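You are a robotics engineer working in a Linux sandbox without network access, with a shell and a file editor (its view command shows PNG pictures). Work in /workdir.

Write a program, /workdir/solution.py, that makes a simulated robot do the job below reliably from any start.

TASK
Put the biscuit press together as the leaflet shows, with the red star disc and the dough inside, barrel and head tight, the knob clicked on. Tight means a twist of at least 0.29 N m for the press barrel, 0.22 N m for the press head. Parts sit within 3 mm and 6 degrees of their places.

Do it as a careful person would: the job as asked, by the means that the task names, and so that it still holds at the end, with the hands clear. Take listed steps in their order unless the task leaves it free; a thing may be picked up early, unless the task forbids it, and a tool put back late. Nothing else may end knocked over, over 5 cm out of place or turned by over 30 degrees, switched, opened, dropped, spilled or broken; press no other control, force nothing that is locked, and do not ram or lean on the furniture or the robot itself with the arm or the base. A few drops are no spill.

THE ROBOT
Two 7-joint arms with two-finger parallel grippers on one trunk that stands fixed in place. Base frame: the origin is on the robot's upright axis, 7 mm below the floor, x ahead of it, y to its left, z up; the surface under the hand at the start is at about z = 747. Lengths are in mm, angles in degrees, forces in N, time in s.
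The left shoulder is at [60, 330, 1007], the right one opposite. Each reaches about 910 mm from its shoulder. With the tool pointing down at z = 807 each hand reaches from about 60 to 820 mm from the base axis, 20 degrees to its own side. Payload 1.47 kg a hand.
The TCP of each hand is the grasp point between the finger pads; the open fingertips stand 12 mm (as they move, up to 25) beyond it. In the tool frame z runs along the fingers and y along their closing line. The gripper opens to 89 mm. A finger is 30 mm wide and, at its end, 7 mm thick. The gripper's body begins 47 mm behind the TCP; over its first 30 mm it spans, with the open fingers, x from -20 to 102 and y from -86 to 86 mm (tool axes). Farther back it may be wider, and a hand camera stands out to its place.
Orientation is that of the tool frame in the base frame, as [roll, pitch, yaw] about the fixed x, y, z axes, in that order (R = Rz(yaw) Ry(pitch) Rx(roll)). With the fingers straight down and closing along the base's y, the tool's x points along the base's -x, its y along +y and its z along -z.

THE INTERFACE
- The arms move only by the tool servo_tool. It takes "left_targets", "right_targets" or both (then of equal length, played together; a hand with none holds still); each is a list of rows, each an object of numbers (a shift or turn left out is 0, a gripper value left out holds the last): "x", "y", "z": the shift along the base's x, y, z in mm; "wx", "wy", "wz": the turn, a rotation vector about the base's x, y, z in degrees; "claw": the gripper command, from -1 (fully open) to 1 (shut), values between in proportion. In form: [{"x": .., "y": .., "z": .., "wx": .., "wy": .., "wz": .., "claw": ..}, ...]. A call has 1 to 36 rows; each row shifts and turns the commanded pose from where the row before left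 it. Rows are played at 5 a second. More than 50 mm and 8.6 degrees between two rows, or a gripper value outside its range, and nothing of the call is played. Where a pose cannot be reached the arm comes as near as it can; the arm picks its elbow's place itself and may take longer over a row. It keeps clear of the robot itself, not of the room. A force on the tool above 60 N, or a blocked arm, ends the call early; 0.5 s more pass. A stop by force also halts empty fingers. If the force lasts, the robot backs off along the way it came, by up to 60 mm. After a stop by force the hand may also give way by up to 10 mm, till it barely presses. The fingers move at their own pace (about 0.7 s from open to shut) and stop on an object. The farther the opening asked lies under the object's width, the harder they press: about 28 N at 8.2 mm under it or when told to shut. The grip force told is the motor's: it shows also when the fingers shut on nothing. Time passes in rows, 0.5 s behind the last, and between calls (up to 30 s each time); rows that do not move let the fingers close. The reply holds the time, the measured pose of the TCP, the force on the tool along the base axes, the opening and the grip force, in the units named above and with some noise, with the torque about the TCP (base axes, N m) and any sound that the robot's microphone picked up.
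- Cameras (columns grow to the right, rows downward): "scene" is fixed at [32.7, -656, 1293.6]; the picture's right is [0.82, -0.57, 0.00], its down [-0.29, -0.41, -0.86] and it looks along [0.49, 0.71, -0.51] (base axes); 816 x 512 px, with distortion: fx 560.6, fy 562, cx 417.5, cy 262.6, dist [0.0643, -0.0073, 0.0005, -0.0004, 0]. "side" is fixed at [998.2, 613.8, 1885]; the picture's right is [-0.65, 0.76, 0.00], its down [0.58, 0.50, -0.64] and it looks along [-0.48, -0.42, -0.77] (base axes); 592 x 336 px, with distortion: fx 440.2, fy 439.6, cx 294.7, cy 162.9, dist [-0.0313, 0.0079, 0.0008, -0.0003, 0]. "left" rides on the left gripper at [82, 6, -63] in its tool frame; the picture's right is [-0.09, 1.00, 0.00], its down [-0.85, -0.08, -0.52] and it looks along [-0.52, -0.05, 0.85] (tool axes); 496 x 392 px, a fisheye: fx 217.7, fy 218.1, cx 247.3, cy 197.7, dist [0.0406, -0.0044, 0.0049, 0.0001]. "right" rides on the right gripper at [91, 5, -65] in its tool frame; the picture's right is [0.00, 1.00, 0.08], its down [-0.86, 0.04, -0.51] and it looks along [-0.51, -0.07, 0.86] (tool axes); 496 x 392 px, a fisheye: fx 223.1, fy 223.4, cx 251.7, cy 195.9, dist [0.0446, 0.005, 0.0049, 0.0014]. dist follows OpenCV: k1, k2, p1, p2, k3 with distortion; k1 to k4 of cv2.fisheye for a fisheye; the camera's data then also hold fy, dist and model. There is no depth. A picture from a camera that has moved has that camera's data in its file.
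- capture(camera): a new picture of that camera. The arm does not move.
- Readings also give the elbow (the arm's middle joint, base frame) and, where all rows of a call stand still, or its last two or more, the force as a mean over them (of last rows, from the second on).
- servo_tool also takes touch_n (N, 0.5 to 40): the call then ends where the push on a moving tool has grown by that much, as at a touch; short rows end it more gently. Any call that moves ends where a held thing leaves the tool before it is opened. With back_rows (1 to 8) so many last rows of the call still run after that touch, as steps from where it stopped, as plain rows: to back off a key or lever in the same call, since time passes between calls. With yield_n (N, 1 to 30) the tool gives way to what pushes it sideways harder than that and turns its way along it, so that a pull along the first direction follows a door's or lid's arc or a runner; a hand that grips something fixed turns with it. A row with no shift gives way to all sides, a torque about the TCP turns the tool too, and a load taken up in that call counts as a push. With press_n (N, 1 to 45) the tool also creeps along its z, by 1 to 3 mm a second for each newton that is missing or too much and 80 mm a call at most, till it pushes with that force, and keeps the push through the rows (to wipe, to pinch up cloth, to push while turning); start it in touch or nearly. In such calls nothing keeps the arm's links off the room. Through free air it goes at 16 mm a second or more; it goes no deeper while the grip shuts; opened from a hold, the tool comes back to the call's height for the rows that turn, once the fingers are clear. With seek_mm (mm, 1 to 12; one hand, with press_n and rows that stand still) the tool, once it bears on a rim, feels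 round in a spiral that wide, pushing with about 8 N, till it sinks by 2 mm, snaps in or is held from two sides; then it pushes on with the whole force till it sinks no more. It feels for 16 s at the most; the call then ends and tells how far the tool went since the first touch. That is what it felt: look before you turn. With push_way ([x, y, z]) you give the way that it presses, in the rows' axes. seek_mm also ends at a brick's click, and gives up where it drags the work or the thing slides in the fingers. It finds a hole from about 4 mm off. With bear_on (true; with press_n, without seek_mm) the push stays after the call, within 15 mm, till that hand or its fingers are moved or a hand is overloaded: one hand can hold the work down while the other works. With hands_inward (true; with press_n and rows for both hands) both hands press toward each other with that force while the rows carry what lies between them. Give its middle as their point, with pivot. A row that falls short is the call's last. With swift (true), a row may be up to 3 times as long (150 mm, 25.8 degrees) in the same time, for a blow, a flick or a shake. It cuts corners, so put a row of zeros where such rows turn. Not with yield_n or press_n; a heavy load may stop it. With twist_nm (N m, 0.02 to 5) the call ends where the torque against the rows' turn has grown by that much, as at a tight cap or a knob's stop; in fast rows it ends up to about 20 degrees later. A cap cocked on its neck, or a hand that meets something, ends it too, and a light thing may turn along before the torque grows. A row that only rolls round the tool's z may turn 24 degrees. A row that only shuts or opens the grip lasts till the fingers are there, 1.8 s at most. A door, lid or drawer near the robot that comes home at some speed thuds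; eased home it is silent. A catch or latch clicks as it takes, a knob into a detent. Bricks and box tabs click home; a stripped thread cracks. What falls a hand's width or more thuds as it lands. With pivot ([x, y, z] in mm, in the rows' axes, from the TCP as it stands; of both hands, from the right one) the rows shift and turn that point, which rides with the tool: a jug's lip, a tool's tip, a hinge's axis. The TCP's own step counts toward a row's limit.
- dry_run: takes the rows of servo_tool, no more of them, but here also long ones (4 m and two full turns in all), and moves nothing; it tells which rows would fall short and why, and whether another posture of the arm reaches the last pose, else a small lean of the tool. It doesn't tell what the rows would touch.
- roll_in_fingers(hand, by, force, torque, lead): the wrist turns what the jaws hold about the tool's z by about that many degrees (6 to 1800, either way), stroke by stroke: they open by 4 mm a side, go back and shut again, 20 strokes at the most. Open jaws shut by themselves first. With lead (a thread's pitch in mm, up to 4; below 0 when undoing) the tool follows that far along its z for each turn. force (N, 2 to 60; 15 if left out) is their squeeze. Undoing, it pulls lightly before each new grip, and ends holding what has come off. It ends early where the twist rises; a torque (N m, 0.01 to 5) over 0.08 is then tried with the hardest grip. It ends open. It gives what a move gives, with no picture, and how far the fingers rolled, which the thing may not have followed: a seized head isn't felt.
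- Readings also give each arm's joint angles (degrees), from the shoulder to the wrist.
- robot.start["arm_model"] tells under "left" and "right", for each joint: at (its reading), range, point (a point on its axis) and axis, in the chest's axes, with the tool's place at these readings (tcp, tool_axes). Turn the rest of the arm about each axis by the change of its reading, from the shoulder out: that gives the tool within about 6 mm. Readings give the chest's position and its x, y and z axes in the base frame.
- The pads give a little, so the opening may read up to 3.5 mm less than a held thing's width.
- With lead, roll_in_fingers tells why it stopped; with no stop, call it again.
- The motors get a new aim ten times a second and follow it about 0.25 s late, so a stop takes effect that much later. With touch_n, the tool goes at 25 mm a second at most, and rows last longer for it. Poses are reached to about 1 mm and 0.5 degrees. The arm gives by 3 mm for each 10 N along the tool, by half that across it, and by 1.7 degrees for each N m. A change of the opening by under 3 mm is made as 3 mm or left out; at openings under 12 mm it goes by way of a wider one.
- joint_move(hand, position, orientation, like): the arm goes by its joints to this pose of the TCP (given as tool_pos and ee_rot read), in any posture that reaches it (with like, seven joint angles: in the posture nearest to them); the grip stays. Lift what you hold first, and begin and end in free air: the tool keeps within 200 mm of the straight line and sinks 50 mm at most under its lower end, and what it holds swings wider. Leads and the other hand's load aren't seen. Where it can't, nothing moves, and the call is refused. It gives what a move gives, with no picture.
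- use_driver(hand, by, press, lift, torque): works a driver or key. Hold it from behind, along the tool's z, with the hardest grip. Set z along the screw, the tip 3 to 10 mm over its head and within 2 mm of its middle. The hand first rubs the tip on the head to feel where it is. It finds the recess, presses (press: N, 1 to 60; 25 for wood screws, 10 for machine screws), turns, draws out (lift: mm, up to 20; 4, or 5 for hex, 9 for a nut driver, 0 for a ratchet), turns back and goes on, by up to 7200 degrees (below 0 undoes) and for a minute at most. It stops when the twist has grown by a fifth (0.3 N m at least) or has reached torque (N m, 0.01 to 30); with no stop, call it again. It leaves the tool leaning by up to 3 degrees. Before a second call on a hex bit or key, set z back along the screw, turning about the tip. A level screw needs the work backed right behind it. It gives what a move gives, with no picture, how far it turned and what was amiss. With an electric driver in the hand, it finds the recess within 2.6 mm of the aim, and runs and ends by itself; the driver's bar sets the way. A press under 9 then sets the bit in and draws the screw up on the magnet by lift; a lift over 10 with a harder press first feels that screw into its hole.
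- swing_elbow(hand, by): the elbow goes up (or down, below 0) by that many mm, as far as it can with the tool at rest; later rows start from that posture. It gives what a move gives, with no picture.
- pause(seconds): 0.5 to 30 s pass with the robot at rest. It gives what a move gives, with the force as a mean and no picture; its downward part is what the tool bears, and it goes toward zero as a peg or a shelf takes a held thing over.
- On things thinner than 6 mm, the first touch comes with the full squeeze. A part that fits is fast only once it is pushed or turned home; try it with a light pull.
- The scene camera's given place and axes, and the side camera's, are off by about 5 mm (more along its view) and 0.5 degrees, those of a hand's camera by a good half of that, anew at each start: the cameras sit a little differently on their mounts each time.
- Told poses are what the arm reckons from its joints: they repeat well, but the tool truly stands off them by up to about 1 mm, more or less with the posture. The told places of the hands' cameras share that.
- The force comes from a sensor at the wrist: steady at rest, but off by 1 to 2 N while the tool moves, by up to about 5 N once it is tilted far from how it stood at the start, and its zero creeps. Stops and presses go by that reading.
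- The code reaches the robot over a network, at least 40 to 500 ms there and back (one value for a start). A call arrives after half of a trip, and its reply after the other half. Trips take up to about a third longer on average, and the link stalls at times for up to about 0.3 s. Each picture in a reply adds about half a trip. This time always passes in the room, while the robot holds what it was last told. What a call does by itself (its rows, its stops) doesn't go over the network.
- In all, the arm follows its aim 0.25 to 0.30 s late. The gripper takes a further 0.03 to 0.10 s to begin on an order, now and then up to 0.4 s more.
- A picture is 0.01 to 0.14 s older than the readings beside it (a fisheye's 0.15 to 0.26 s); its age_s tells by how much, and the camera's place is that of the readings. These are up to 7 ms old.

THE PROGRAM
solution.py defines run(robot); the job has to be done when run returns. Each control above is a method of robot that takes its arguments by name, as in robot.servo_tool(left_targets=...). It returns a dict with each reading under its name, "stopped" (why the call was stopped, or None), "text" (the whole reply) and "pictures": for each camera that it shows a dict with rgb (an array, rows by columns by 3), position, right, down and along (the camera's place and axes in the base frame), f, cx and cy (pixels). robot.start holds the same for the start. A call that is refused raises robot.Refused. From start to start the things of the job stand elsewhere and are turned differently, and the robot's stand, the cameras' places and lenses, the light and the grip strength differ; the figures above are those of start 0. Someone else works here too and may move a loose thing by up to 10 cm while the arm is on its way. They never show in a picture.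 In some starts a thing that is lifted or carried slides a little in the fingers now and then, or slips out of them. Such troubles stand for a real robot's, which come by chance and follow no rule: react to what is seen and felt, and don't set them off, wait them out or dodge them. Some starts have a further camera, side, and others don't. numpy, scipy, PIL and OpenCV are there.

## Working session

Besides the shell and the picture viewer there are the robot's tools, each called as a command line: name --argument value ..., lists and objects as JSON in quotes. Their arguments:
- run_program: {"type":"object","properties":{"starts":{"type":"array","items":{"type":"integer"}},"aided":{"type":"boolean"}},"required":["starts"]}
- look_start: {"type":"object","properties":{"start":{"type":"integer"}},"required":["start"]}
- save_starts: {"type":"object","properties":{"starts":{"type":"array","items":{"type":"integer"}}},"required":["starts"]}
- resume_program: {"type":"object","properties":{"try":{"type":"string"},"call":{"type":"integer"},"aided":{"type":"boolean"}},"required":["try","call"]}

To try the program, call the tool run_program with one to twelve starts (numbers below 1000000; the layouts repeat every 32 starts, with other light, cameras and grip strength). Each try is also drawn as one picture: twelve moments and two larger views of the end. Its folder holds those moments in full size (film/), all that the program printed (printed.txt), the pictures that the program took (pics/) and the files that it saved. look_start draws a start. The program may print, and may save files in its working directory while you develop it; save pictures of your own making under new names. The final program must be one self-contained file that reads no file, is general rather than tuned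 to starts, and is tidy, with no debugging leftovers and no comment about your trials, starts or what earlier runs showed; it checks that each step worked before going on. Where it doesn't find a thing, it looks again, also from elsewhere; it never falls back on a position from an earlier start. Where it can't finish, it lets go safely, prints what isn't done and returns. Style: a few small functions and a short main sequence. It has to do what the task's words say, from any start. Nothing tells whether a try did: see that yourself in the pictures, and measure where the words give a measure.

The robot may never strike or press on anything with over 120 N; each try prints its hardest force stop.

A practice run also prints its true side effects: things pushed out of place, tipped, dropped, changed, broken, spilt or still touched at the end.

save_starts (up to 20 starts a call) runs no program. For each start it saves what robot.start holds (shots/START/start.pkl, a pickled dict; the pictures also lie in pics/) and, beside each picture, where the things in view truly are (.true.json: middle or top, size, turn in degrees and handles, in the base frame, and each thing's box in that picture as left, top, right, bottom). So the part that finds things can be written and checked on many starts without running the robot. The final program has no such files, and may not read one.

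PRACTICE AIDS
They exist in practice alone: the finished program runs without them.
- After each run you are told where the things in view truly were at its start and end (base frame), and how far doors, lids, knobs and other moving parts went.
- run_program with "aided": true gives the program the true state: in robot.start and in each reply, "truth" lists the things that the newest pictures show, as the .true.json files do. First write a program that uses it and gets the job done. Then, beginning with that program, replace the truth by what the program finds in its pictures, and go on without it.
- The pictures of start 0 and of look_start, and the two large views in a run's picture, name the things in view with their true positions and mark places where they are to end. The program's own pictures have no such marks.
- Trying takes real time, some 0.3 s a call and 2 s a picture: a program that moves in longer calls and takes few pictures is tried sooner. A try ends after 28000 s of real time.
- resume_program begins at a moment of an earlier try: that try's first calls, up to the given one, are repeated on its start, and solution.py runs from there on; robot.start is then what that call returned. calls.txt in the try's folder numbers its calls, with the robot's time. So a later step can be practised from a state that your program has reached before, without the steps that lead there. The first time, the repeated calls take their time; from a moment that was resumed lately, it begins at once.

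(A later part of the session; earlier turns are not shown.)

```bash
cd /workdir && cat src/a_geometry.py src/b_vision.py
```

```text
"""Puts the biscuit press together with two arms.

The hand cameras calibrate themselves on the table top and find each part by its
outline. Grasps are chosen by their clearance. The left hand steadies the press
while the right one screws, and holds the rod while the knob is clicked on.
Lengths are in mm and angles in degrees.
"""
from collections import namedtuple
from copy import copy
from itertools import combinations, product

import cv2
import numpy as np
from scipy.ndimage import maximum_filter1d
from scipy.optimize import least_squares
from scipy.spatial.transform import Rotation

UP = np.array([0.0, 0.0, 1.0])
LEVEL = np.diag([1.0, 1.0, 0.0])
SIDES = {"left": 1, "right": -1}
STILL = {"z": 0}
RANDOM = np.random.default_rng(0)

# A thing's middle and axis; a hand's TCP and its axes as columns.
Pose = namedtuple("Pose", "at axis")
Tool = namedtuple("Tool", "at axes")
# A way to set a hand, with its openings on the way there and on the thing.
Option = namedtuple("Option", "cost tool openings")


class Setback(Exception):
    """Something went wrong that a new attempt may mend."""


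class Slipped(Setback):
    """The held part has left the fingers."""


class Unfinished(Exception):
    """A step that could not be done."""


# ---------------------------------------------------------------- geometry

def length(v):
    return np.linalg.norm(v, axis=-1)


def unit(v):
    return v / (length(v)[..., None] + 1e-9)


def turn(axis, degrees):
    return cv2.Rodrigues(np.radians(degrees) * np.asarray(axis, float))[0]


def heading(azimuth, tilt=90):
    """The direction that is tilted from the vertical toward an azimuth."""
    a, t = np.broadcast_arrays(np.radians(azimuth), np.radians(tilt))
    return np.stack([np.cos(a) * np.sin(t), np.sin(a) * np.sin(t), np.cos(t)], -1)


def azimuth_of(v):
    return np.degrees(np.arctan2(v[1], v[0]))


def angle(a, b):
    return np.degrees(np.arccos(np.clip(a @ b, -1, 1)))


def hand_axes(azimuth, lean=0):
    """Fingers down with the camera toward azimuth; lean lowers the camera's side."""
    return turn(UP, azimuth) @ turn([0, 1, 0], lean) @ np.diag([1.0, -1.0, -1.0])


def hand_azimuth(axes):
    """How far a hand is turned about the vertical, whichever way it leans."""
    return azimuth_of([axes[0, 0] - axes[1, 1], axes[1, 0] + axes[0, 1]])


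def between(start, end):
    """The rotation vector that takes one set of axes to another."""
    return Rotation.from_matrix(end @ start.T).as_rotvec(True)


def shifted(tool, x=0, y=0, z=0):
    """The hand's pose moved along its own axes."""
    return Tool(tool.at + tool.axes @ [x, y, z], tool.axes)


def in_hand(tool, part, pose):
    """A gripped part's pose in the tool frame; of two like ends, the one nearer the hand is its top."""
    at, axis = np.array([pose.at - tool.at, pose.axis]) @ tool.axes * [1, 0, 1]
    return Pose(at, unit(-axis if part.ends == 2 and axis[2] > 0 else axis))


def in_room(tool, held):
    return Pose(tool.at + tool.axes @ held.at, tool.axes @ held.axis)


def upright(held, at, azimuth):
    """The hand's pose that stands what it holds upright, with its middle at a point."""
    axes = hand_axes(azimuth, np.degrees(np.arctan2(-held.axis[0], -held.axis[2])))
    return Tool(at - axes @ held.at, axes)


def grid(xs, ys, zs):
    return np.stack(np.meshgrid(xs, ys, zs, indexing="ij"), -1).reshape(-1, 3).astype(float)


def fingertip(opening):
    """How far the fingertips stand beyond the TCP."""
    return np.sqrt(55 ** 2 - ((opening - 18) / 2) ** 2) - 29.8


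def hand_boxes(opening):
    """The hand as boxes in the tool frame: [box, axis, (low, high)]."""
    tip, pad = fingertip(opening), opening / 2
    finger = np.array([[-15, 15, pad, pad + 7, tip - 10, tip],
                       [-15, 15, pad, pad + 13, tip - 45, tip - 10],
                       [-18, 18, pad + 3, pad + 50, -100, tip - 47]])
    other = finger[:, [0, 1, 3, 2, 4, 5]] * [1, 1, -1, -1, 1, 1]
    body = [[-22, 30, -52, 52, -80, -47], [-37, 37, -52, 52, -150, -80],
            [-56, -35, -16, 16, -115, -80], [-48, 48, -48, 48, -290, -150],
            [30, 100, -18, 18, -95, -62], [100, 112, -18, 18, -95, -76]]
    return np.r_[finger, other, body].reshape(-1, 3, 2)


def corners(boxes):
    return np.array([list(product(*box)) for box in boxes])


# ------------------------------------------------------------------ shapes

class Round:
    """A part made of drums (radius, bottom, top) along its axis.

    Further rims are (radius, height, facing): they show from the side that is
    tilted so far from the axis, outward. Edges are rows of point, tangent and
    the normals of the two faces that meet there.
    """

    def __init__(self, height, drums, rims=(), bevel=0.0, clear=False):
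        self.nominal, self.bevel, self.clear = (height, drums, rims), bevel, clear
        self.squash = 1.0
        self.resize(1.0)

    def resize(self, scale):
        height, drums, rims = self.nominal
        self.drums = (np.array(drums) - [0, height / 2, height / 2]) * scale
        self.rims = [(r * scale, (z - height / 2) * scale, facing, facing) for r, z, facing in rims]
        for r, bottom, top in self.drums:
            self.rims += [(r - self.bevel, bottom + self.bevel, 180, 0 if self.clear else 90),
                          (r - self.bevel, top - self.bevel, 0, 180 if self.clear else 90)]
        self.radius, self.height = self.drums[:, 0].max(), height * scale

    def frames(self, axes, toward_eye=(0.6, 0.7, -0.4)):
        across = unit(np.cross(axes, toward_eye))
        return np.stack([np.cross(across, axes), across, axes], -2)

    def edges(self, spacing, eye_distance):
        rows = []
        for r, z, first, second in self.rims:
            around = np.linspace(0, 360, max(8, int(6.3 * r / spacing)), endpoint=False)
            rows.append(np.stack([heading(around) * r + UP * z, heading(around + 90),
                                  heading(around, first), heading(around, second)], 1))
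        for r, bottom, top in self.drums:
            flank = r / np.sqrt(max(1 - (r / eye_distance) ** 2, 0.7))
            heights = np.linspace(bottom, top, int((top - bottom - 4) / spacing + 2.5))[1:-1]
            rows += [[[[0, side * flank, z], UP, [1, 0, 0], [1, 0, 0]]]
                     for z in heights for side in (-1, 1)]
        return np.concatenate(rows) * [1, self.squash, 1]

    def surface(self, pose):
        points = [heading(np.linspace(0, 360, int(r) + 4, endpoint=False)) * r * share + UP * z
                  for r, bottom, top in self.drums
                  for z in np.linspace(bottom, top, int((top - bottom) / 7) + 2)
                  for share in ((1, 0.5) if z == top else (1,))]
        return pose.at + np.concatenate(points) @ self.frames(pose.axis)


class Stack(Round):
    """Round shapes on one axis, each given with the height of its middle."""

    def __init__(self, layers):
        self.squash = 1.0
        self.drums = np.concatenate([shape.drums + [0, height, height] for shape, height in layers])
        self.rims = [(r, z + height, *facings) for shape, height in layers for r, z, *facings in shape.rims]


class Panel:
    """A rectangle with a level width, which is its axis, that rises at a slope."""

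    def __init__(self, width, depth, slope):
        self.width, self.rise = width, heading(0, 90 - slope) * depth

    def frames(self, axes, toward_eye=None):
        return np.stack([np.cross(axes, UP), axes, np.broadcast_to(UP, axes.shape)], -2)

    def edges(self, spacing, eye_distance):
        wide = np.array([0, self.width, 0])
        return np.array([[a * side + b * step, unit(b), UP, UP]
                         for a, b in ((wide, self.rise), (self.rise, wide)) for side in (-0.5, 0.5)
                         for step in np.linspace(-0.47, 0.47, int(length(b) / spacing / 4))])

    def surface(self, pose):
        steps = grid(np.linspace(-0.5, 0.5, 40), np.linspace(-0.5, 0.5, int(self.width / 7)), [0])
        return pose.at + (steps[:, :1] * self.rise + steps * [0, self.width, 0]) @ self.frames(pose.axis)


# hand: who fetches the part.  seat: its bottom's height in the finished press.
# entry: how far it has to sink past the top of what takes it before it is let go.
# width, grips: where the jaws take it, as (lean of the hand against its axis, distance
# under its top, fingertips beyond that point), best first.  ends: 2 if either may go down.
# rests: (tilt, height of its middle) of the ways it can lie besides standing.
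# tint: bounds of log(red / green), log(green / blue) and log(blue / blue around it),
# on the ring mark (radius, height over its middle).
Part = namedtuple("Part", "name hand shape seat entry width grips ends rests tint mark")
ANY = (-9, 9)
GREY, RED = ((-0.2, 0.15), (-0.2, 0.15)), ((0.5, 9), ANY, ANY)
FOOT = Part("foot ring", None, Round(26.8, [(28, 0, 26.8)], [(22.8, 26.8, 0), (15.5, 10.5, -25)]),
            seat=0, entry=0, width=55, grips=((0, 9, 10), (0, 5, 5), (40, 8, 1)), ends=1,
            rests=((90, 28),), tint=GREY + ((-9, 0.1),), mark=(20, 0))
DISC = Part("star disc", "left", Round(3, [(22.5, 0, 3)]),
            seat=11, entry=-6, width=45, grips=((0, 1.5, 3.5), (0, 1.5, 1)), ends=2,
            rests=((0, 15.5),), tint=RED, mark=(19.5, 1))
SEAL = Part("sealing ring", "left", Round(4, [(22.5, 0.6, 3.4)], [(18.3, 2, 0)]),
            seat=14, entry=-6, width=45, grips=((0, 2, 4), (0, 2, 1.5)), ends=2,
            rests=((0, 14),), tint=((-9, -0.14), (-9, -0.1), ANY), mark=(20.5, 1))
BARREL = Part("barrel", "left", Round(101.5, [(22.5, 0, 101.5)], [(22.5, 7.5, 90), (22.5, 94, 90)], clear=True),
              seat=18, entry=1.3, width=45, grips=((50, 28, 8), (60, 28, 8), (40, 28, 4), (60, 45, 5), (0, 10, 10)),
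              ends=2, rests=((90, 22.5),), tint=((-0.2, 0.05), (-0.2, 0.05), (0.15, 9)), mark=(8, 0))
DOUGH = Part("dough", "left", Round(53, [(17.3, 3, 50)], [(14.3, 0, 180), (14.3, 53, 0)]),
             seat=14, entry=10, width=35, grips=((0, 8, 10), (50, 21, 4), (60, 21, 4), (25, 10, 8)), ends=2,
             rests=((90, 17.5),), tint=((0, 0.25), (0.2, 0.9), ANY), mark=(6, 18))
PLUNGER = Part("plunger", "right", Round(102.5, [(19.1, 0, 11), (4.3, 11, 102.5)], bevel=0.2),
               seat=67, entry=12, width=8.6, grips=((0, 9, 10), (60, 52, 1), (25, 12, 8), (60, 52, -2)), ends=1,
               rests=((99, 12.3),), tint=GREY + ((0, 9),), mark=(12, -44))
HEAD = Part("head", "right", Round(17.3, [(27.6, 0, 17.3)], [(4.6, 17, 0)] * 3),
            seat=107.5, entry=40, width=55, grips=((0, 8, 5), (0, 6, 3), (40, 8, 2)), ends=1,
            rests=((25, 19), (90, 27.6)), tint=GREY + (ANY,), mark=(16, 8))
COLLAR = Part("collar", "right", Round(15.3, [(10.8, 0, 15.3)], [(4.6, 15.3, 0)], bevel=0.2),
              seat=125, entry=20, width=21, grips=((0, 7, 4), (0, 5, 3), (55, 8, -1)), ends=2,
              rests=((90, 10.8),), tint=GREY + ((-9, -0.2),), mark=(4, 0))
KNOB = Part("knob", "right", Round(28, [(18.9, 13, 24)], [(9.7, 0, 125)]),
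            seat=159.5, entry=5, width=38, grips=((0, 7, 8), (15, 7, 6), (30, 7, 4)), ends=1,
            rests=((59, 15.8),), tint=RED, mark=(8, 7))
ROD = PLUNGER._replace(name="rod", shape=Round(24, [(4.3, 0, 24)], bevel=0.4), seat=145.5)
INNER = DISC, SEAL, DOUGH

# The most telling parts are looked for first.
PARTS = DISC, KNOB, SEAL, DOUGH, FOOT, HEAD, COLLAR, PLUNGER, BARREL
ROUGH_TABLE, BOARD_HEIGHT, LEAFLET_HEIGHT = 747, 15, 136.5
BOARDS = [Panel(183 * scale, 260 * scale, 0) for scale in (0.965, 1, 1.035)]
LEAFLET = Panel(420, 297, 60)
SEEN = 0.35
PROBES = np.r_[[UP * 0], heading(np.arange(0, 360, 60)) * 1.4, heading(np.arange(30, 390, 45)) * 2.7]

# The left hand's poses for a survey: x, y, height, the camera's azimuth and a lean about y.
SURVEY = ((450, 370, 240, 90, 0), (500, 130, 240, 90, 0), (540, 280, 240, 0, 0), (500, 130, 240, -90, 0),
          (450, 420, 240, -90, 0), (640, 380, 320, -90, -25), (600, 130, 320, -60, -30), (620, 280, 320, 90, -15))


# ------------------------------------------------------------------ vision

def blur(image, sigma):
    return cv2.GaussianBlur(image, (0, 0), sigma) if sigma else image


def sample(image, u, v):
    return cv2.remap(image, u, v, cv2.INTER_LINEAR)


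class View:
    """A picture of a hand camera, with the pose that the hand had."""

    def __init__(self, picture, hand, tool, opening):
        self.picture, self.hand, self.tool, self.white = picture, hand, tool, 0
        self.rgb = np.asarray(picture["rgb"], np.float32)
        self.eye = np.array(picture["position"], float)
        self.axes = np.array([picture[k] for k in ("right", "down", "along")], float)
        rows, columns = np.indices(self.rgb.shape[:2])
        self.free = (np.hypot(columns - picture["cx"], rows - picture["cy"]) < 240).astype(np.float32)
        for box in corners(hand_boxes(opening)[:7]):
            self.hide(tool.at + box @ tool.axes.T)
        self.fields = {}

    def correct(self, error, white):
        """Applies the camera's mounting error (shift and turn in the tool frame) and colour cast."""
        self.white = white
        self.eye = self.eye + self.tool.axes @ error[:3]
        self.axes = self.axes @ turn(self.tool.axes @ error[3:], 1).T

    def lens(self, x, y, z):
        p = self.picture
        off = np.sqrt(x * x + y * y) + 1e-6
        theta = np.arctan2(off, z)
        k1, k2, k3, k4 = map(float, p["dist"])
        t = theta * theta
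        gain = theta / off * (1 + t * (k1 + t * (k2 + t * (k3 + t * k4))))
        return x * gain * float(p["f"]) + float(p["cx"]), y * gain * float(p["fy"]) + float(p["cy"])

    def pixels(self, points):
        return self.lens(*np.moveaxis((points - self.eye) @ self.axes.T, -1, 0).astype(np.float32))

    def hide(self, points):
        outline = cv2.convexHull(np.stack(self.pixels(points), -1).astype(np.int32))
        cv2.fillConvexPoly(self.free, outline, 0)
        cv2.polylines(self.free, [outline], True, 0, 5)
        self.fields = {}

    def field(self, sigma):
        """Edge strength against its surroundings, at twice the edge's angle, and the mask."""
        if sigma not in self.fields:
            smooth = blur(self.rgb, 0.7)
            gx, gy = cv2.Scharr(smooth, -1, 1, 0) / 32, cv2.Scharr(smooth, -1, 0, 1) / 32
            size = np.sqrt((gx * gx + gy * gy).sum(2)) + 1e-3
            weight = self.free / (size * (blur(size, 2.5) + np.median(size) + 0.3))
            layers = (gy * gy - gx * gx).sum(2) * weight, -2 * (gx * gy).sum(2) * weight, self.free
            self.fields[sigma] = blur(np.dstack(layers), sigma)
        return self.fields[sigma]

    def match(self, shape, poses, spacing, sigma):
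        """For each pose, the summed support of its visible edges, and their weight."""
        toward_eye = self.eye - poses.at
        frames = shape.frames(poses.axis, toward_eye)
        eye = np.einsum("nij,nj->ni", frames, toward_eye).astype(np.float32)
        edges = shape.edges(spacing, np.median(length(eye[:, :2])) + 1).astype(np.float32)
        at, along, first, second = edges.transpose(1, 0, 2)
        seen = (eye @ first.T >= (at * first).sum(1)) | (eye @ second.T >= (at * second).sum(1))
        basis = (frames @ self.axes.T).transpose(2, 0, 1).astype(np.float32, order="C")
        points = basis @ at.T - (self.axes @ toward_eye.T).astype(np.float32)[..., None]
        u, v = self.lens(*points)
        du, dv = np.subtract(self.lens(*(points + basis @ along.T * 0.3)), (u, v))
        found = sample(self.field(sigma), u, v)
        step = np.sqrt(du * du + dv * dv) + 1e-6
        support = (found[..., 0] * (du * du - dv * dv) + found[..., 1] * 2 * du * dv) / step
        return (support * seen).sum(1), (found[..., 2] * step * seen).sum(1)

    def sees(self, points):
        u, v = self.pixels(points)
        rows, columns = self.free.shape
        inside = (u > 0) & (v > 0) & (u < columns - 1) & (v < rows - 1)
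        return inside & (self.free[(v * inside).astype(int), (u * inside).astype(int)] > 0)

    def colours(self, points):
        """White-balanced log colours at a table of points, masked where unseen."""
        logs = np.log(sample(blur(self.rgb, 0.7), *self.pixels(points)) + 4) - self.white
        return np.ma.array(logs, mask=np.repeat(~self.sees(points)[..., None], 3, -1))

    def features(self, height):
        """Rays to marks on the table, and their descriptors as seen from straight above."""
        steps = np.arange(-480, 480, 1.3)
        plane = grid(self.eye[0] + steps, self.eye[1] + steps, [height]).reshape(len(steps), -1, 3)
        grey = np.log(self.rgb.mean(2) + 8)
        grey = np.clip(128 + 250 * (grey - blur(grey, 12)), 0, 255).astype(np.uint8)
        flat = cv2.remap(grey, *self.pixels(plane), cv2.INTER_CUBIC)
        sift = cv2.SIFT_create(1200, contrastThreshold=0.02, enable_precise_upscale=True)
        mask = cv2.erode(self.sees(plane).astype(np.uint8), np.ones((13, 13)))
        marks = list({mark.pt: mark for mark in sift.detect(flat, mask)}.values())
        for mark in marks:
            mark.angle = 0
        marks, descriptors = sift.compute(flat, marks)
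        offsets = np.array([mark.pt[::-1] for mark in marks]) * 1.3 + steps[0]
        return unit(np.c_[offsets, np.full(len(marks), height - self.eye[2])]), descriptors


def calibrate(views, rough_height):
    """The table's height and both cameras' mounting errors, from marks seen twice."""
    marks = [view.features(rough_height) for view in views]
    pairs = [((i, j), (marks[i][0][best.queryIdx], marks[j][0][best.trainIdx]))
             for i, j in combinations(range(len(views)), 2)
             for best, second in cv2.BFMatcher().knnMatch(marks[i][1], marks[j][1], k=2)
             if best.distance < 0.7 * second.distance]
    which, rays = map(np.array, zip(*pairs))
    eyes, tools = np.array([v.eye for v in views]), np.array([v.tool.axes for v in views])
    hands = [int(view.hand == "right") for view in views]

    def sights(x, used):
        shift, twist = np.einsum("vij,vkj->kvi", tools, x[:12].reshape(2, 2, 3)[hands])
        return (eyes + shift)[which[used]], rays[used] + np.cross(np.radians(twist)[which[used]], rays[used])

    def crossings(x, used):
        eye, ray = sights(x, used)
        normal, base = np.cross(ray[:, 0], ray[:, 1]), eye[:, 1] - eye[:, 0]
        reach = (np.cross(base, ray[:, 1]) * normal).sum(1) / length(normal) ** 2
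        return (base * unit(normal)).sum(1), eye[:, 0, 2] + ray[:, 0, 2] * reach

    def misses(x, used):
        eye, ray = sights(x, used)
        hit = eye + ray * ((x[12] - eye[..., 2]) / ray[..., 2])[..., None]
        return (hit[:, 0, :2] - hit[:, 1, :2]).ravel()

    def solve(residuals, x):
        prior = np.r_[np.tile([0.3, 0.3, 0.3, 3, 3, 3], 2), 0]
        return least_squares(lambda y: np.r_[residuals(y), y * prior], x, loss="cauchy").x

    used = np.flatnonzero(length(np.cross(rays[:, 0], rays[:, 1])) > 0.25)
    gaps, heights = crossings(np.zeros(13), used)
    used = used[(abs(gaps) < 12) & (abs(heights - rough_height) < 45)]
    x = solve(lambda y: crossings(y, used)[0], np.zeros(13))
    heights = crossings(x, used)[1]
    x[12] = max(rough_height + np.arange(-30, 30, 0.5), key=lambda z: (
        (abs(heights - z) < 2).sum() + 0.7 * (abs(heights - z - BOARD_HEIGHT) < 2).sum()))
    used = used[abs(heights - x[12]) < 4]
    x = solve(lambda y: misses(y, used), x)
    return x[12], {"left": x[:6], "right": x[6:12]}


def support(shape, poses, views, spacing=4, sigma=0):
    """How well the pictures show a shape's outline in each of many poses."""
    total, weight = np.zeros((2, len(poses.at)))
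    in_all_views = isinstance(shape, (Panel, Stack)) or np.ptp(poses.at, axis=0).max() < 60 and len(views) < 3
    for view in views:
        distance = length(poses.at - view.eye)
        near = np.flatnonzero((view.sees(poses.at) & (distance < 520)) | in_all_views)
        for start in range(0, len(near), 1000):
            some = near[start:start + 1000]
            found, count = view.match(shape, Pose(poses.at[some], poses.axis[some]), spacing, sigma)
            total[some] += found * spacing * 300 / distance[some]
            weight[some] += count * spacing * 300 / distance[some]
    return total / (weight + (250 if isinstance(shape, Stack) else 50))


def refine(shape, poses, views, shift, tilt, rounds=10, tries=120, spacing=3):
    """Improves poses by a shrinking random search; shift and tilt (numbers or matrices) are its first spreads."""
    at, axis = np.atleast_2d(poses.at), np.atleast_2d(poses.axis)
    pixel = min(length(at - view.eye).mean() / view.picture["f"] for view in views)
    each = np.arange(len(at))
    for spread in 0.7 ** np.arange(rounds):
        noise = RANDOM.normal(size=(2, len(at), tries, 3)) * np.linspace(0, spread * 1.5, tries)[:, None]
        at, axis = at[:, None] + noise[0].dot(shift), unit(axis[:, None] + noise[1].dot(np.radians(tilt)))
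        sigma = min(round(spread * np.max(shift) / min(pixel, 1.5) * 0.7), 3)
        scores = support(shape, Pose(at.reshape(-1, 3), axis.reshape(-1, 3)), views, spacing, sigma)
        best = scores.reshape(-1, tries).argmax(1)
        at, axis = at[each, best], axis[each, best]
    return Pose(at, axis), support(shape, Pose(at, axis), views, 2)


def peaks(poses, scores, count, apart=12):
    """The best poses that do not lie in the same place, and their scores."""
    order, chosen = np.argsort(-scores)[:4000], []
    while len(order) and len(chosen) < count:
        chosen.append(order[0])
        order = order[length(poses.at[order] - poses.at[order[0]]) > apart]
    return Pose(poses.at[chosen], poses.axis[chosen]), scores[chosen]


def every_pose(places, axes):
    return Pose(np.repeat(places, len(axes), 0), np.tile(axes, (len(places), 1)))


def tints(part, poses, views):
    ring = heading(np.arange(0, 360, 30))
    on = poses.at[:, None] + (ring * part.mark[0] + UP * part.mark[1]) @ part.shape.frames(poses.axis)
    around = on.mean(1, keepdims=True) + ring * (part.shape.radius + 22)
    seen = []
    for view in views:
        colour, ground = (np.ma.median(view.colours(points), 1) for points in (on, around))
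        seen.append(np.ma.column_stack([-np.diff(colour), colour[:, 2] - ground[:, 2]]))
    return np.ma.median(np.ma.stack(seen), 0).filled(0)


def off_colour(part, poses, views):
    tint = tints(part, poses, views)
    return abs(tint - np.clip(tint, *np.transpose(part.tint))).sum(1)


def off_balance(part, poses):
    """A penalty for tilts at which the part cannot rest."""
    tilts = angle(poses.axis, UP)[:, None] - ([0] + [tilt for tilt, _ in part.rests])
    return np.maximum(abs(tilts).min(1) - 13, 0) / 40


def best_fit(shape, guess, views, shift, tilt):
    """The best (score, pose) near a guess."""
    poses, scores = refine(shape, every_pose([guess.at], [guess.axis] * 3), views, shift, tilt)
    return scores.max(), Pose(poses.at[scores.argmax()], poses.axis[scores.argmax()])


def confirm(part, guess, views, spread=2.5, least=SEEN):
    """The part's exact pose near a guess, upright if in doubt, or None if it is not there."""
    score, pose = best_fit(part.shape, guess, views, spread, 2 * spread)
    if abs(pose.axis[2]) > 0.8:
        upright_score, upright_pose = best_fit(part.shape, Pose(guess.at, UP), views, spread, 0)
        if upright_score > score * (0.94 if part.shape.height > 40 else 0.85):
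            pose = upright_pose
    return pose if score > least else None


def search(part, places, views):
    """The best (score, pose) of a part that rests on one of these places."""
    shape, likely = part.shape, []
    for tilt, middle in ((0, shape.height / 2),) + part.rests:
        turns = np.arange(0, 360 / part.ends if tilt else 1, 12 if shape.height > 60 else 24)
        poses = every_pose(places + UP * middle, heading(turns, tilt))
        poses, scores = peaks(poses, support(shape, poses, views, max(4, shape.radius / 2.2), 2), 400, 5)
        likely.append(peaks(poses, scores - off_colour(part, poses, views), 40 if tilt else 15, 9)[0])
    poses, scores = refine(shape, Pose(*map(np.concatenate, zip(*likely))), views, 4, 8, 6, 40, 4)
    poses, _ = peaks(poses, scores - 2 * off_colour(part, poses, views) - off_balance(part, poses), 4, 5)
    poses, scores = refine(shape, poses, views, 2, 5, 7)
    scores -= 2 * off_colour(part, poses, views) + off_balance(part, poses)
    return scores.max(), Pose(poses.at[scores.argmax()], poses.axis[scores.argmax()])


def find_panel(panels, places, azimuths, views):
    """Which of some panels the pictures show, and its pose."""
    poses, found = every_pose(places, heading(azimuths)), []
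    poses, _ = peaks(poses, support(panels[len(panels) // 2], poses, views, 10, 3), 10)
    for panel in panels:
        fits, scores = refine(panel, poses, views, 5 * LEVEL, 2 * LEVEL, 6, 40)
        found += [(score, panel, Pose(at, axis)) for score, at, axis in zip(scores, *fits)]
    return max(found, key=lambda entry: entry[0])[1:]


def colour_cast(points, views):
    """The mean tint of a grey surface."""
    colours = np.ma.concatenate([view.colours(points[None])[0] for view in views])
    return np.ma.median(colours - colours[:, 1:2], 0).data
```

```bash
cd /workdir && cat src/c_scene.py src/d_arm.py
```

```text
# ------------------------------------------------------------------- scene

class Scene:
    """What the cameras have shown: the table, the fixtures, the loose parts and the press."""

    def __init__(self, views):
        own = {hand: [view for view in views if view.hand == hand] for hand in SIDES}
        self.table, self.errors = calibrate(views, ROUGH_TABLE)
        self.whites = {hand: colour_cast(self.area(420, 800, -500, 500), own[hand]) for hand in SIDES}
        self.adjust(views)
        self.leaflet = find_panel([LEAFLET], self.area(600, 980, -350, 400, LEAFLET_HEIGHT),
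                                  np.arange(65, 116, 2.5), views)[1]
        boards = [find_panel(BOARDS, self.area(320, 750, 60, 560, BOARD_HEIGHT) * [1, side, 1],
                             np.arange(30, 151, 4), own[hand]) for hand, side in SIDES.items()]
        self.boards = [pose for _, pose in boards]
        self.loose, self.built, self.spares, self.press = {}, [], [], None
        self.lift = {BARREL: 6, HEAD: 7}  # how far parts stand over their seats for now
        for part in PARTS:
            self.search(part, own.get(part.hand, views))
        self.resize(max(np.arange(0.94, 1.06, 0.01), key=lambda scale: self.agreement(scale, views)))
        self.fixtures = [panel.surface(pose) for panel, pose in boards + [(LEAFLET, self.leaflet)]]
        self.fixtures += self.rack()

    def area(self, near, far, right, left, height=0, step=10):
        return grid(np.arange(near, far, step), np.arange(right, left, step), [self.table + height])

    def adjust(self, views):
        for view in views:
            view.correct(self.errors[view.hand], self.whites[view.hand])
        return views

    def resize(self, scale):
        self.scale = scale
        for part in PARTS + (ROD,):
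            part.shape.resize(scale)

    def agreement(self, scale, views):
        self.resize(scale)
        return sum(refine(part.shape, pose, views, 0.7, 1, 4, 60)[1][0] for part, pose in self.loose.items())

    def rack(self):
        """The other two discs, and the bars under the discs and the sealing ring."""
        row, disc, seal = self.boards[0].axis, self.loose[DISC].at, self.loose[SEAL].at
        self.spares = [disc - row * 58, disc + row * 58]
        bar = np.outer(np.arange(-30, 31, 3), row) - UP * 4
        return [DISC.shape.surface(Pose(at, UP)) for at in self.spares] + [disc + bar, seal + bar]

    def search(self, part, views):
        """Looks for a part on all free places of the table and the boards, and tells how well it was seen."""
        places = self.area(230, 880, self.boards[1].at[1] - 300, self.boards[0].at[1] + 300, step=6)
        local = (places - self.leaflet.at) @ LEAFLET.frames(self.leaflet.axis).T
        places = places[(local[:, 0] < -75) | (abs(local[:, 1]) > LEAFLET.width / 2)]
        taken = [pose.at for other, pose in self.loose.items() if other is not part] + self.spares
        for at in taken + [self.press] * bool(self.built and part not in INNER):
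            places = places[length((places - at)[:, :2]) > 25]
        on_boards = [places[(abs((places - board.at) @ BOARDS[0].frames(board.axis).T) < [110, 150, 30]).all(1)]
                     + UP * BOARD_HEIGHT for board in self.boards]
        score, self.loose[part] = search(part, np.concatenate([places] + on_boards), views)
        return score

    def locate(self, views, trust):
        """How well and where the pictures show the press; its last place has a head start of trust."""
        shown = [ROD if part is PLUNGER else part for part in self.built if part not in INNER]
        outline = Stack([(part.shape, self.seat(part).at[2] - self.table) for part in shown])
        steps = np.arange(-114, 115, 3)
        poses = every_pose(self.press + grid(steps, steps, [0]), [UP])
        poses, _ = peaks(poses, support(outline, poses, views, 5, 1) + trust * (length(poses.at - self.press) < 5), 6, 5)
        poses, scores = refine(outline, poses, views, 1.5 * LEVEL, 0, 7, 60)
        best = np.argmax(scores + trust * (length(poses.at - self.press) < 5))
        return scores[best], poses.at[best]

    def seat(self, part):
        """A part's pose in the press."""
        return Pose(self.press + UP * (part.seat * self.scale + part.shape.height / 2 + self.lift.get(part, 0)), UP)

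    def top(self, part):
        return self.seat(part).at + UP * part.shape.height / 2

    def obstacles(self, *ignored):
        things = list(self.loose.items()) + [(part, self.seat(part)) for part in self.built]
        return self.fixtures + [part.shape.surface(pose) for part, pose in things if part not in ignored]

    def is_free(self, place, radius, *ignored):
        return all(length((points - place)[:, :2]).min() > radius for points in self.obstacles(*ignored))

    def gaps(self, tool, boxes, obstacles):
        """The hand's distances from the table, from the unseen room at the side and from each obstacle."""
        hull = tool.at + corners(boxes) @ tool.axes.T
        gaps = [hull[..., 2].min() - self.table, self.boards[0].at[1] + 280 - hull[..., 1].max()]
        for points in obstacles:
            local = (points - tool.at) @ tool.axes
            local = local[((local > boxes.min((0, 2)) - 30) & (local < boxes.max((0, 2)) + 30)).all(1), None]
            gaps.append(np.maximum(boxes[..., 0] - local, local - boxes[..., 1]).max(2).min(initial=30))
        return np.array(gaps)

    def rises(self, arm, tools):
        """How far each of some poses must be raised for the hand and its load to pass freely."""
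        obstacles, boxes = self.obstacles(), arm.boxes()
        return [next((rise for rise in range(0, 200, 10) if self.gaps(arm.raised(tool, rise), boxes, obstacles).min() > 18),
                     200) for tool in tools]

    def choose(self, arm, options, *ignored, margin=-1):
        """The roomiest of some options that the arm can reach, if any."""
        obstacles, ranked = self.obstacles(*ignored), []
        for option in options:
            gaps = self.gaps(option.tool, np.concatenate(list(map(hand_boxes, option.openings))), obstacles) - margin
            if gaps.min() > 0:
                ranked.append(option._replace(cost=option.cost + arm.strain(option.tool) + 10 * np.exp(-gaps / 2.5).sum()))
        ranked.sort(key=lambda option: option.cost)
        return next((option for option in ranked if arm.posture(option.tool) is not None), None)


# --------------------------------------------------------------------- arm

def claw(opening):
    return {"claw": float(1 - 2 * np.clip(opening, 0, 89) / 89)}


def rows_for(shift, rotation, step):
    count = int(max(length(shift) / step, length(rotation) / 8.4)) + 1
    return [dict(zip(("x", "y", "z", "wx", "wy", "wz"), map(float, np.r_[shift, rotation] / count)))] * count


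class Arm:
    """One arm with its gripper and camera. Both arms share the latest readings."""

    def __init__(self, robot, hand, readings):
        self.robot, self.hand, self.side, self.readings = robot, hand, SIDES[hand], readings
        self.model = {key: np.array(value, float) for key, value in robot.start["arm_model"][hand].items()}
        self.chest = np.array(robot.start["chest position"], float)
        self.shoulder = self.chest + self.model["point"][0]
        self.limits = self.model["range"].T + [[12, 50, 12, 12, 12, 12, 8], [-12, -12, -12, 2, -12, -12, -8]]
        self.lens = (robot.start["pictures"][hand]["position"] - self.tool.at) @ self.tool.axes
        self.other = self.part = self.held = self.taken_at = None
        self.busy = False  # whether it grips the press

    def read(self, name):
        return np.array(self.readings[f"{self.hand}_{name}"], float)

    @property
    def tool(self):
        return Tool(self.read("tool_pos"), Rotation.from_euler("xyz", self.read("ee_rot"), True).as_matrix())

    def boxes(self):
        """The hand and its load as boxes in the tool frame."""
        if not self.part:
            return hand_boxes(self.read("opening"))
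        load = self.part.shape.surface(self.held)
        return np.r_[hand_boxes(self.read("opening")), [np.c_[load.min(0), load.max(0)]]]

    def wrist(self, tool):
        """Where the wrist is from the shoulder, as seen from above."""
        return LEVEL @ (shifted(tool, z=-247).at - self.shoulder)

    def bearing(self, tool):
        """The wrist's direction from the shoulder, and the hand's turn against it."""
        facing = azimuth_of(self.wrist(tool))
        return facing, (hand_azimuth(tool.axes) - facing + 180) % 360 - 180

    def strain(self, tool):
        """A cost for folding the arm up, and for turning the wrist or the camera away from its own side."""
        folded = max(280 - length(self.wrist(tool)), 0)
        return folded / 30 + tool.axes @ [-0.5, 0, 1] @ heading(self.side * 75)

    def within(self, tool, near, far):
        """The pose moved till the wrist is between two distances from the shoulder."""
        out = self.wrist(tool)
        return Tool(tool.at + unit(out) * np.clip(length(out), near, far) - out, tool.axes)

    def raised(self, tool, rise):
        """The pose moved up, and a little away from the leaflet and the walls."""
        way = np.array([-0.3, -0.3 * np.tanh(tool.at[1] / 300), 1])
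        return self.within(Tool(tool.at + way * rise, tool.axes), 215, np.inf)

    def overhead(self, tool):
        """The pose moved up into free air, where the arm reaches easily."""
        x, y, z = self.within(tool, 320, 590).at
        return Tool(np.array([min(x, 580), y, max(z, ROUGH_TABLE + 285)]), tool.axes)

    def forward(self, joints):
        """The hand's pose at these joint angles, and the joints' points and axes."""
        turned, moved, points, axes = np.eye(3), self.chest, [], []
        for point, axis, change in zip(self.model["point"], unit(self.model["axis"]), joints - self.model["at"]):
            points.append(moved + turned @ point)
            axes.append(turned @ axis)
            turned = turned @ turn(axis, change)
            moved = points[-1] - turned @ point
        tool = Tool(moved + turned @ self.model["tcp"], turned @ self.model["tool_axes"].T)
        return tool, np.array(points), np.array(axes)

    def posture(self, goal):
        """Joint angles for a pose, with the elbow up and inside their limits, or None."""
        facing, twist = np.multiply(self.bearing(goal), self.model["axis"][0, 2])
        joints = np.array([facing, 10, 0, 80, 0, 70, -twist])
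        for step in range(40):
            tool, points, axes = self.forward(joints)
            error = np.r_[(goal.at - tool.at) / 300, cv2.Rodrigues(goal.axes @ tool.axes.T)[0][:, 0]]
            if step >= 25 and abs(error).max() < 1e-3:
                return joints
            slopes = np.r_[np.cross(axes, tool.at - points).T / 300, axes.T]
            inverse = slopes.T @ np.linalg.inv(slopes @ slopes.T + 1e-3 * np.eye(6))
            elbow_up = (np.eye(7) - inverse @ slopes)[:, 2] * -joints[2] / 2
            change = np.degrees(inverse @ error) + elbow_up * (step < 25)
            joints = np.clip(joints + change * 25 / max(abs(change).max(), 25), *self.limits)
        return None

    def call(self, control, **arguments):
        """Runs a control and tells whether it was stopped."""
        reply = control(**arguments)
        self.readings.update(reply)
        if self.part and "left the tool" in (reply["stopped"] or ""):
            self.part = None
            raise Slipped("it slipped from the fingers")
        return bool(reply["stopped"])

    def play(self, rows, **options):
        return any(self.call(self.robot.servo_tool, **{f"{self.hand}_targets": rows[start:start + 36]}, **options)
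                   for start in range(0, len(rows), 36))

    def move(self, *points, step=48, **options):
        """Goes straight from point to point, in rows no longer than step."""
        rows = []
        for way in np.diff([self.tool.at, *points], axis=0):
            rows += rows_for(way, np.zeros(3), step) + [STILL]
        stopped = self.play(rows, **options)
        if stopped and not options:
            raise Setback("the hand met something on its way")
        return stopped

    def follow(self, *tools):
        """Goes smoothly through some poses."""
        rows = []
        for start, end in zip((self.tool,) + tools, tools):
            rows += rows_for(end.at - start.at, between(start.axes, end.axes), 35)
        if self.play(rows + [STILL]):
            raise Setback("the hand met something on its way")

    def way_to(self, goal):
        """Poses on the straight line to a goal, turning round the side on which the wrist has room."""
        start = self.tool
        spin = sum(self.bearing(goal)) - sum(self.bearing(start))
        lean = between(start.axes, turn(UP, -spin) @ goal.axes)
        count = int(max(length(goal.at - start.at) / 28, np.hypot(spin, length(lean)) / 7)) + 1
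        return [Tool(start.at + (goal.at - start.at) * share, turn(UP, spin * share) @ turn(lean, share) @ start.axes)
                for share in np.linspace(0, 1, count + 1)]

    def feel(self, at, force=2.5):
        """Goes slowly to a point, and tells whether it touched something before."""
        return self.move(at, step=3, touch_n=force)

    def jaws(self, opening):
        if opening < 89 or self.read("opening") < 88:
            self.play([claw(opening), STILL])

    def grip(self, width, soft=False):
        """Shuts the jaws, and tells whether they hold something of that width."""
        for opening in width - np.array([3.5, 6.5]) if soft else [0]:
            self.jaws(opening)
            if self.read("gripper_force") > 1.5:
                return -8 < self.read("opening") - width < 4
        return False

    def take(self, tool, width):
        """Goes gently to a pose at the press and grips there."""
        self.busy = True
        if self.feel(tool.at, 5) or not self.grip(width):
            self.release()
            raise Setback("the fingers did not get round it")

    def release(self, back=50):
        self.part, self.busy = None, False
        self.jaws(self.read("opening") + 13)
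        self.move(shifted(self.tool, z=-back).at, step=25)

    def swing(self, goal):
        joints = self.posture(goal)
        turns = Rotation.from_matrix(goal.axes).as_euler("xyz", True)
        like = {} if joints is None else {"like": joints.tolist()}
        try:
            self.call(self.robot.joint_move, hand=self.hand, position=goal.at.tolist(), orientation=turns.tolist(), **like)
        except self.robot.Refused as refusal:
            raise Setback(f"the arm cannot go there ({refusal})") from None

    def travel(self, goal):
        """Goes to a pose from above: directly if it is a short shift, else by way of free air."""
        start = self.tool
        if length((goal.at - start.at)[:2]) > 130 or abs(goal.axes - start.axes).max() > 0.3:
            self.move(self.overhead(start).at)
            self.swing(self.overhead(goal))
        if length(between(self.tool.axes, goal.axes)) > 0.4:
            self.follow(Tool(self.tool.at, goal.axes))
        drop = self.tool.at[2] - goal.at[2]
        if length(goal.at - self.tool.at) > 1:
            self.move(self.tool.at - UP * drop if drop < 0 else goal.at + UP * min(drop, 90), goal.at)

    def park(self):
        self.travel(Tool(np.array([380, self.side * 380, ROUGH_TABLE + 330]), hand_axes(0)))

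    def look(self):
        self.call(self.robot.pause, seconds=0.5)
        picture = self.robot.capture(camera=self.hand)["pictures"][self.hand]
        return View(picture, self.hand, self.tool, self.read("opening"))

    def hide_load(self, view):
        if self.part:
            view.hide(self.part.shape.surface(in_room(self.tool, self.held)))

    def survey(self, lowest=0):
        """Pictures of this arm's half of the table from all round."""
        views = []
        for x, y, height, azimuth, lean in SURVEY:
            axes = turn([0, 1, 0], lean) @ hand_axes(self.side * azimuth)
            self.swing(Tool(np.array([x, self.side * y, ROUGH_TABLE + max(height, lowest)], float), axes))
            views.append(self.look())
        self.park()
        return views
```

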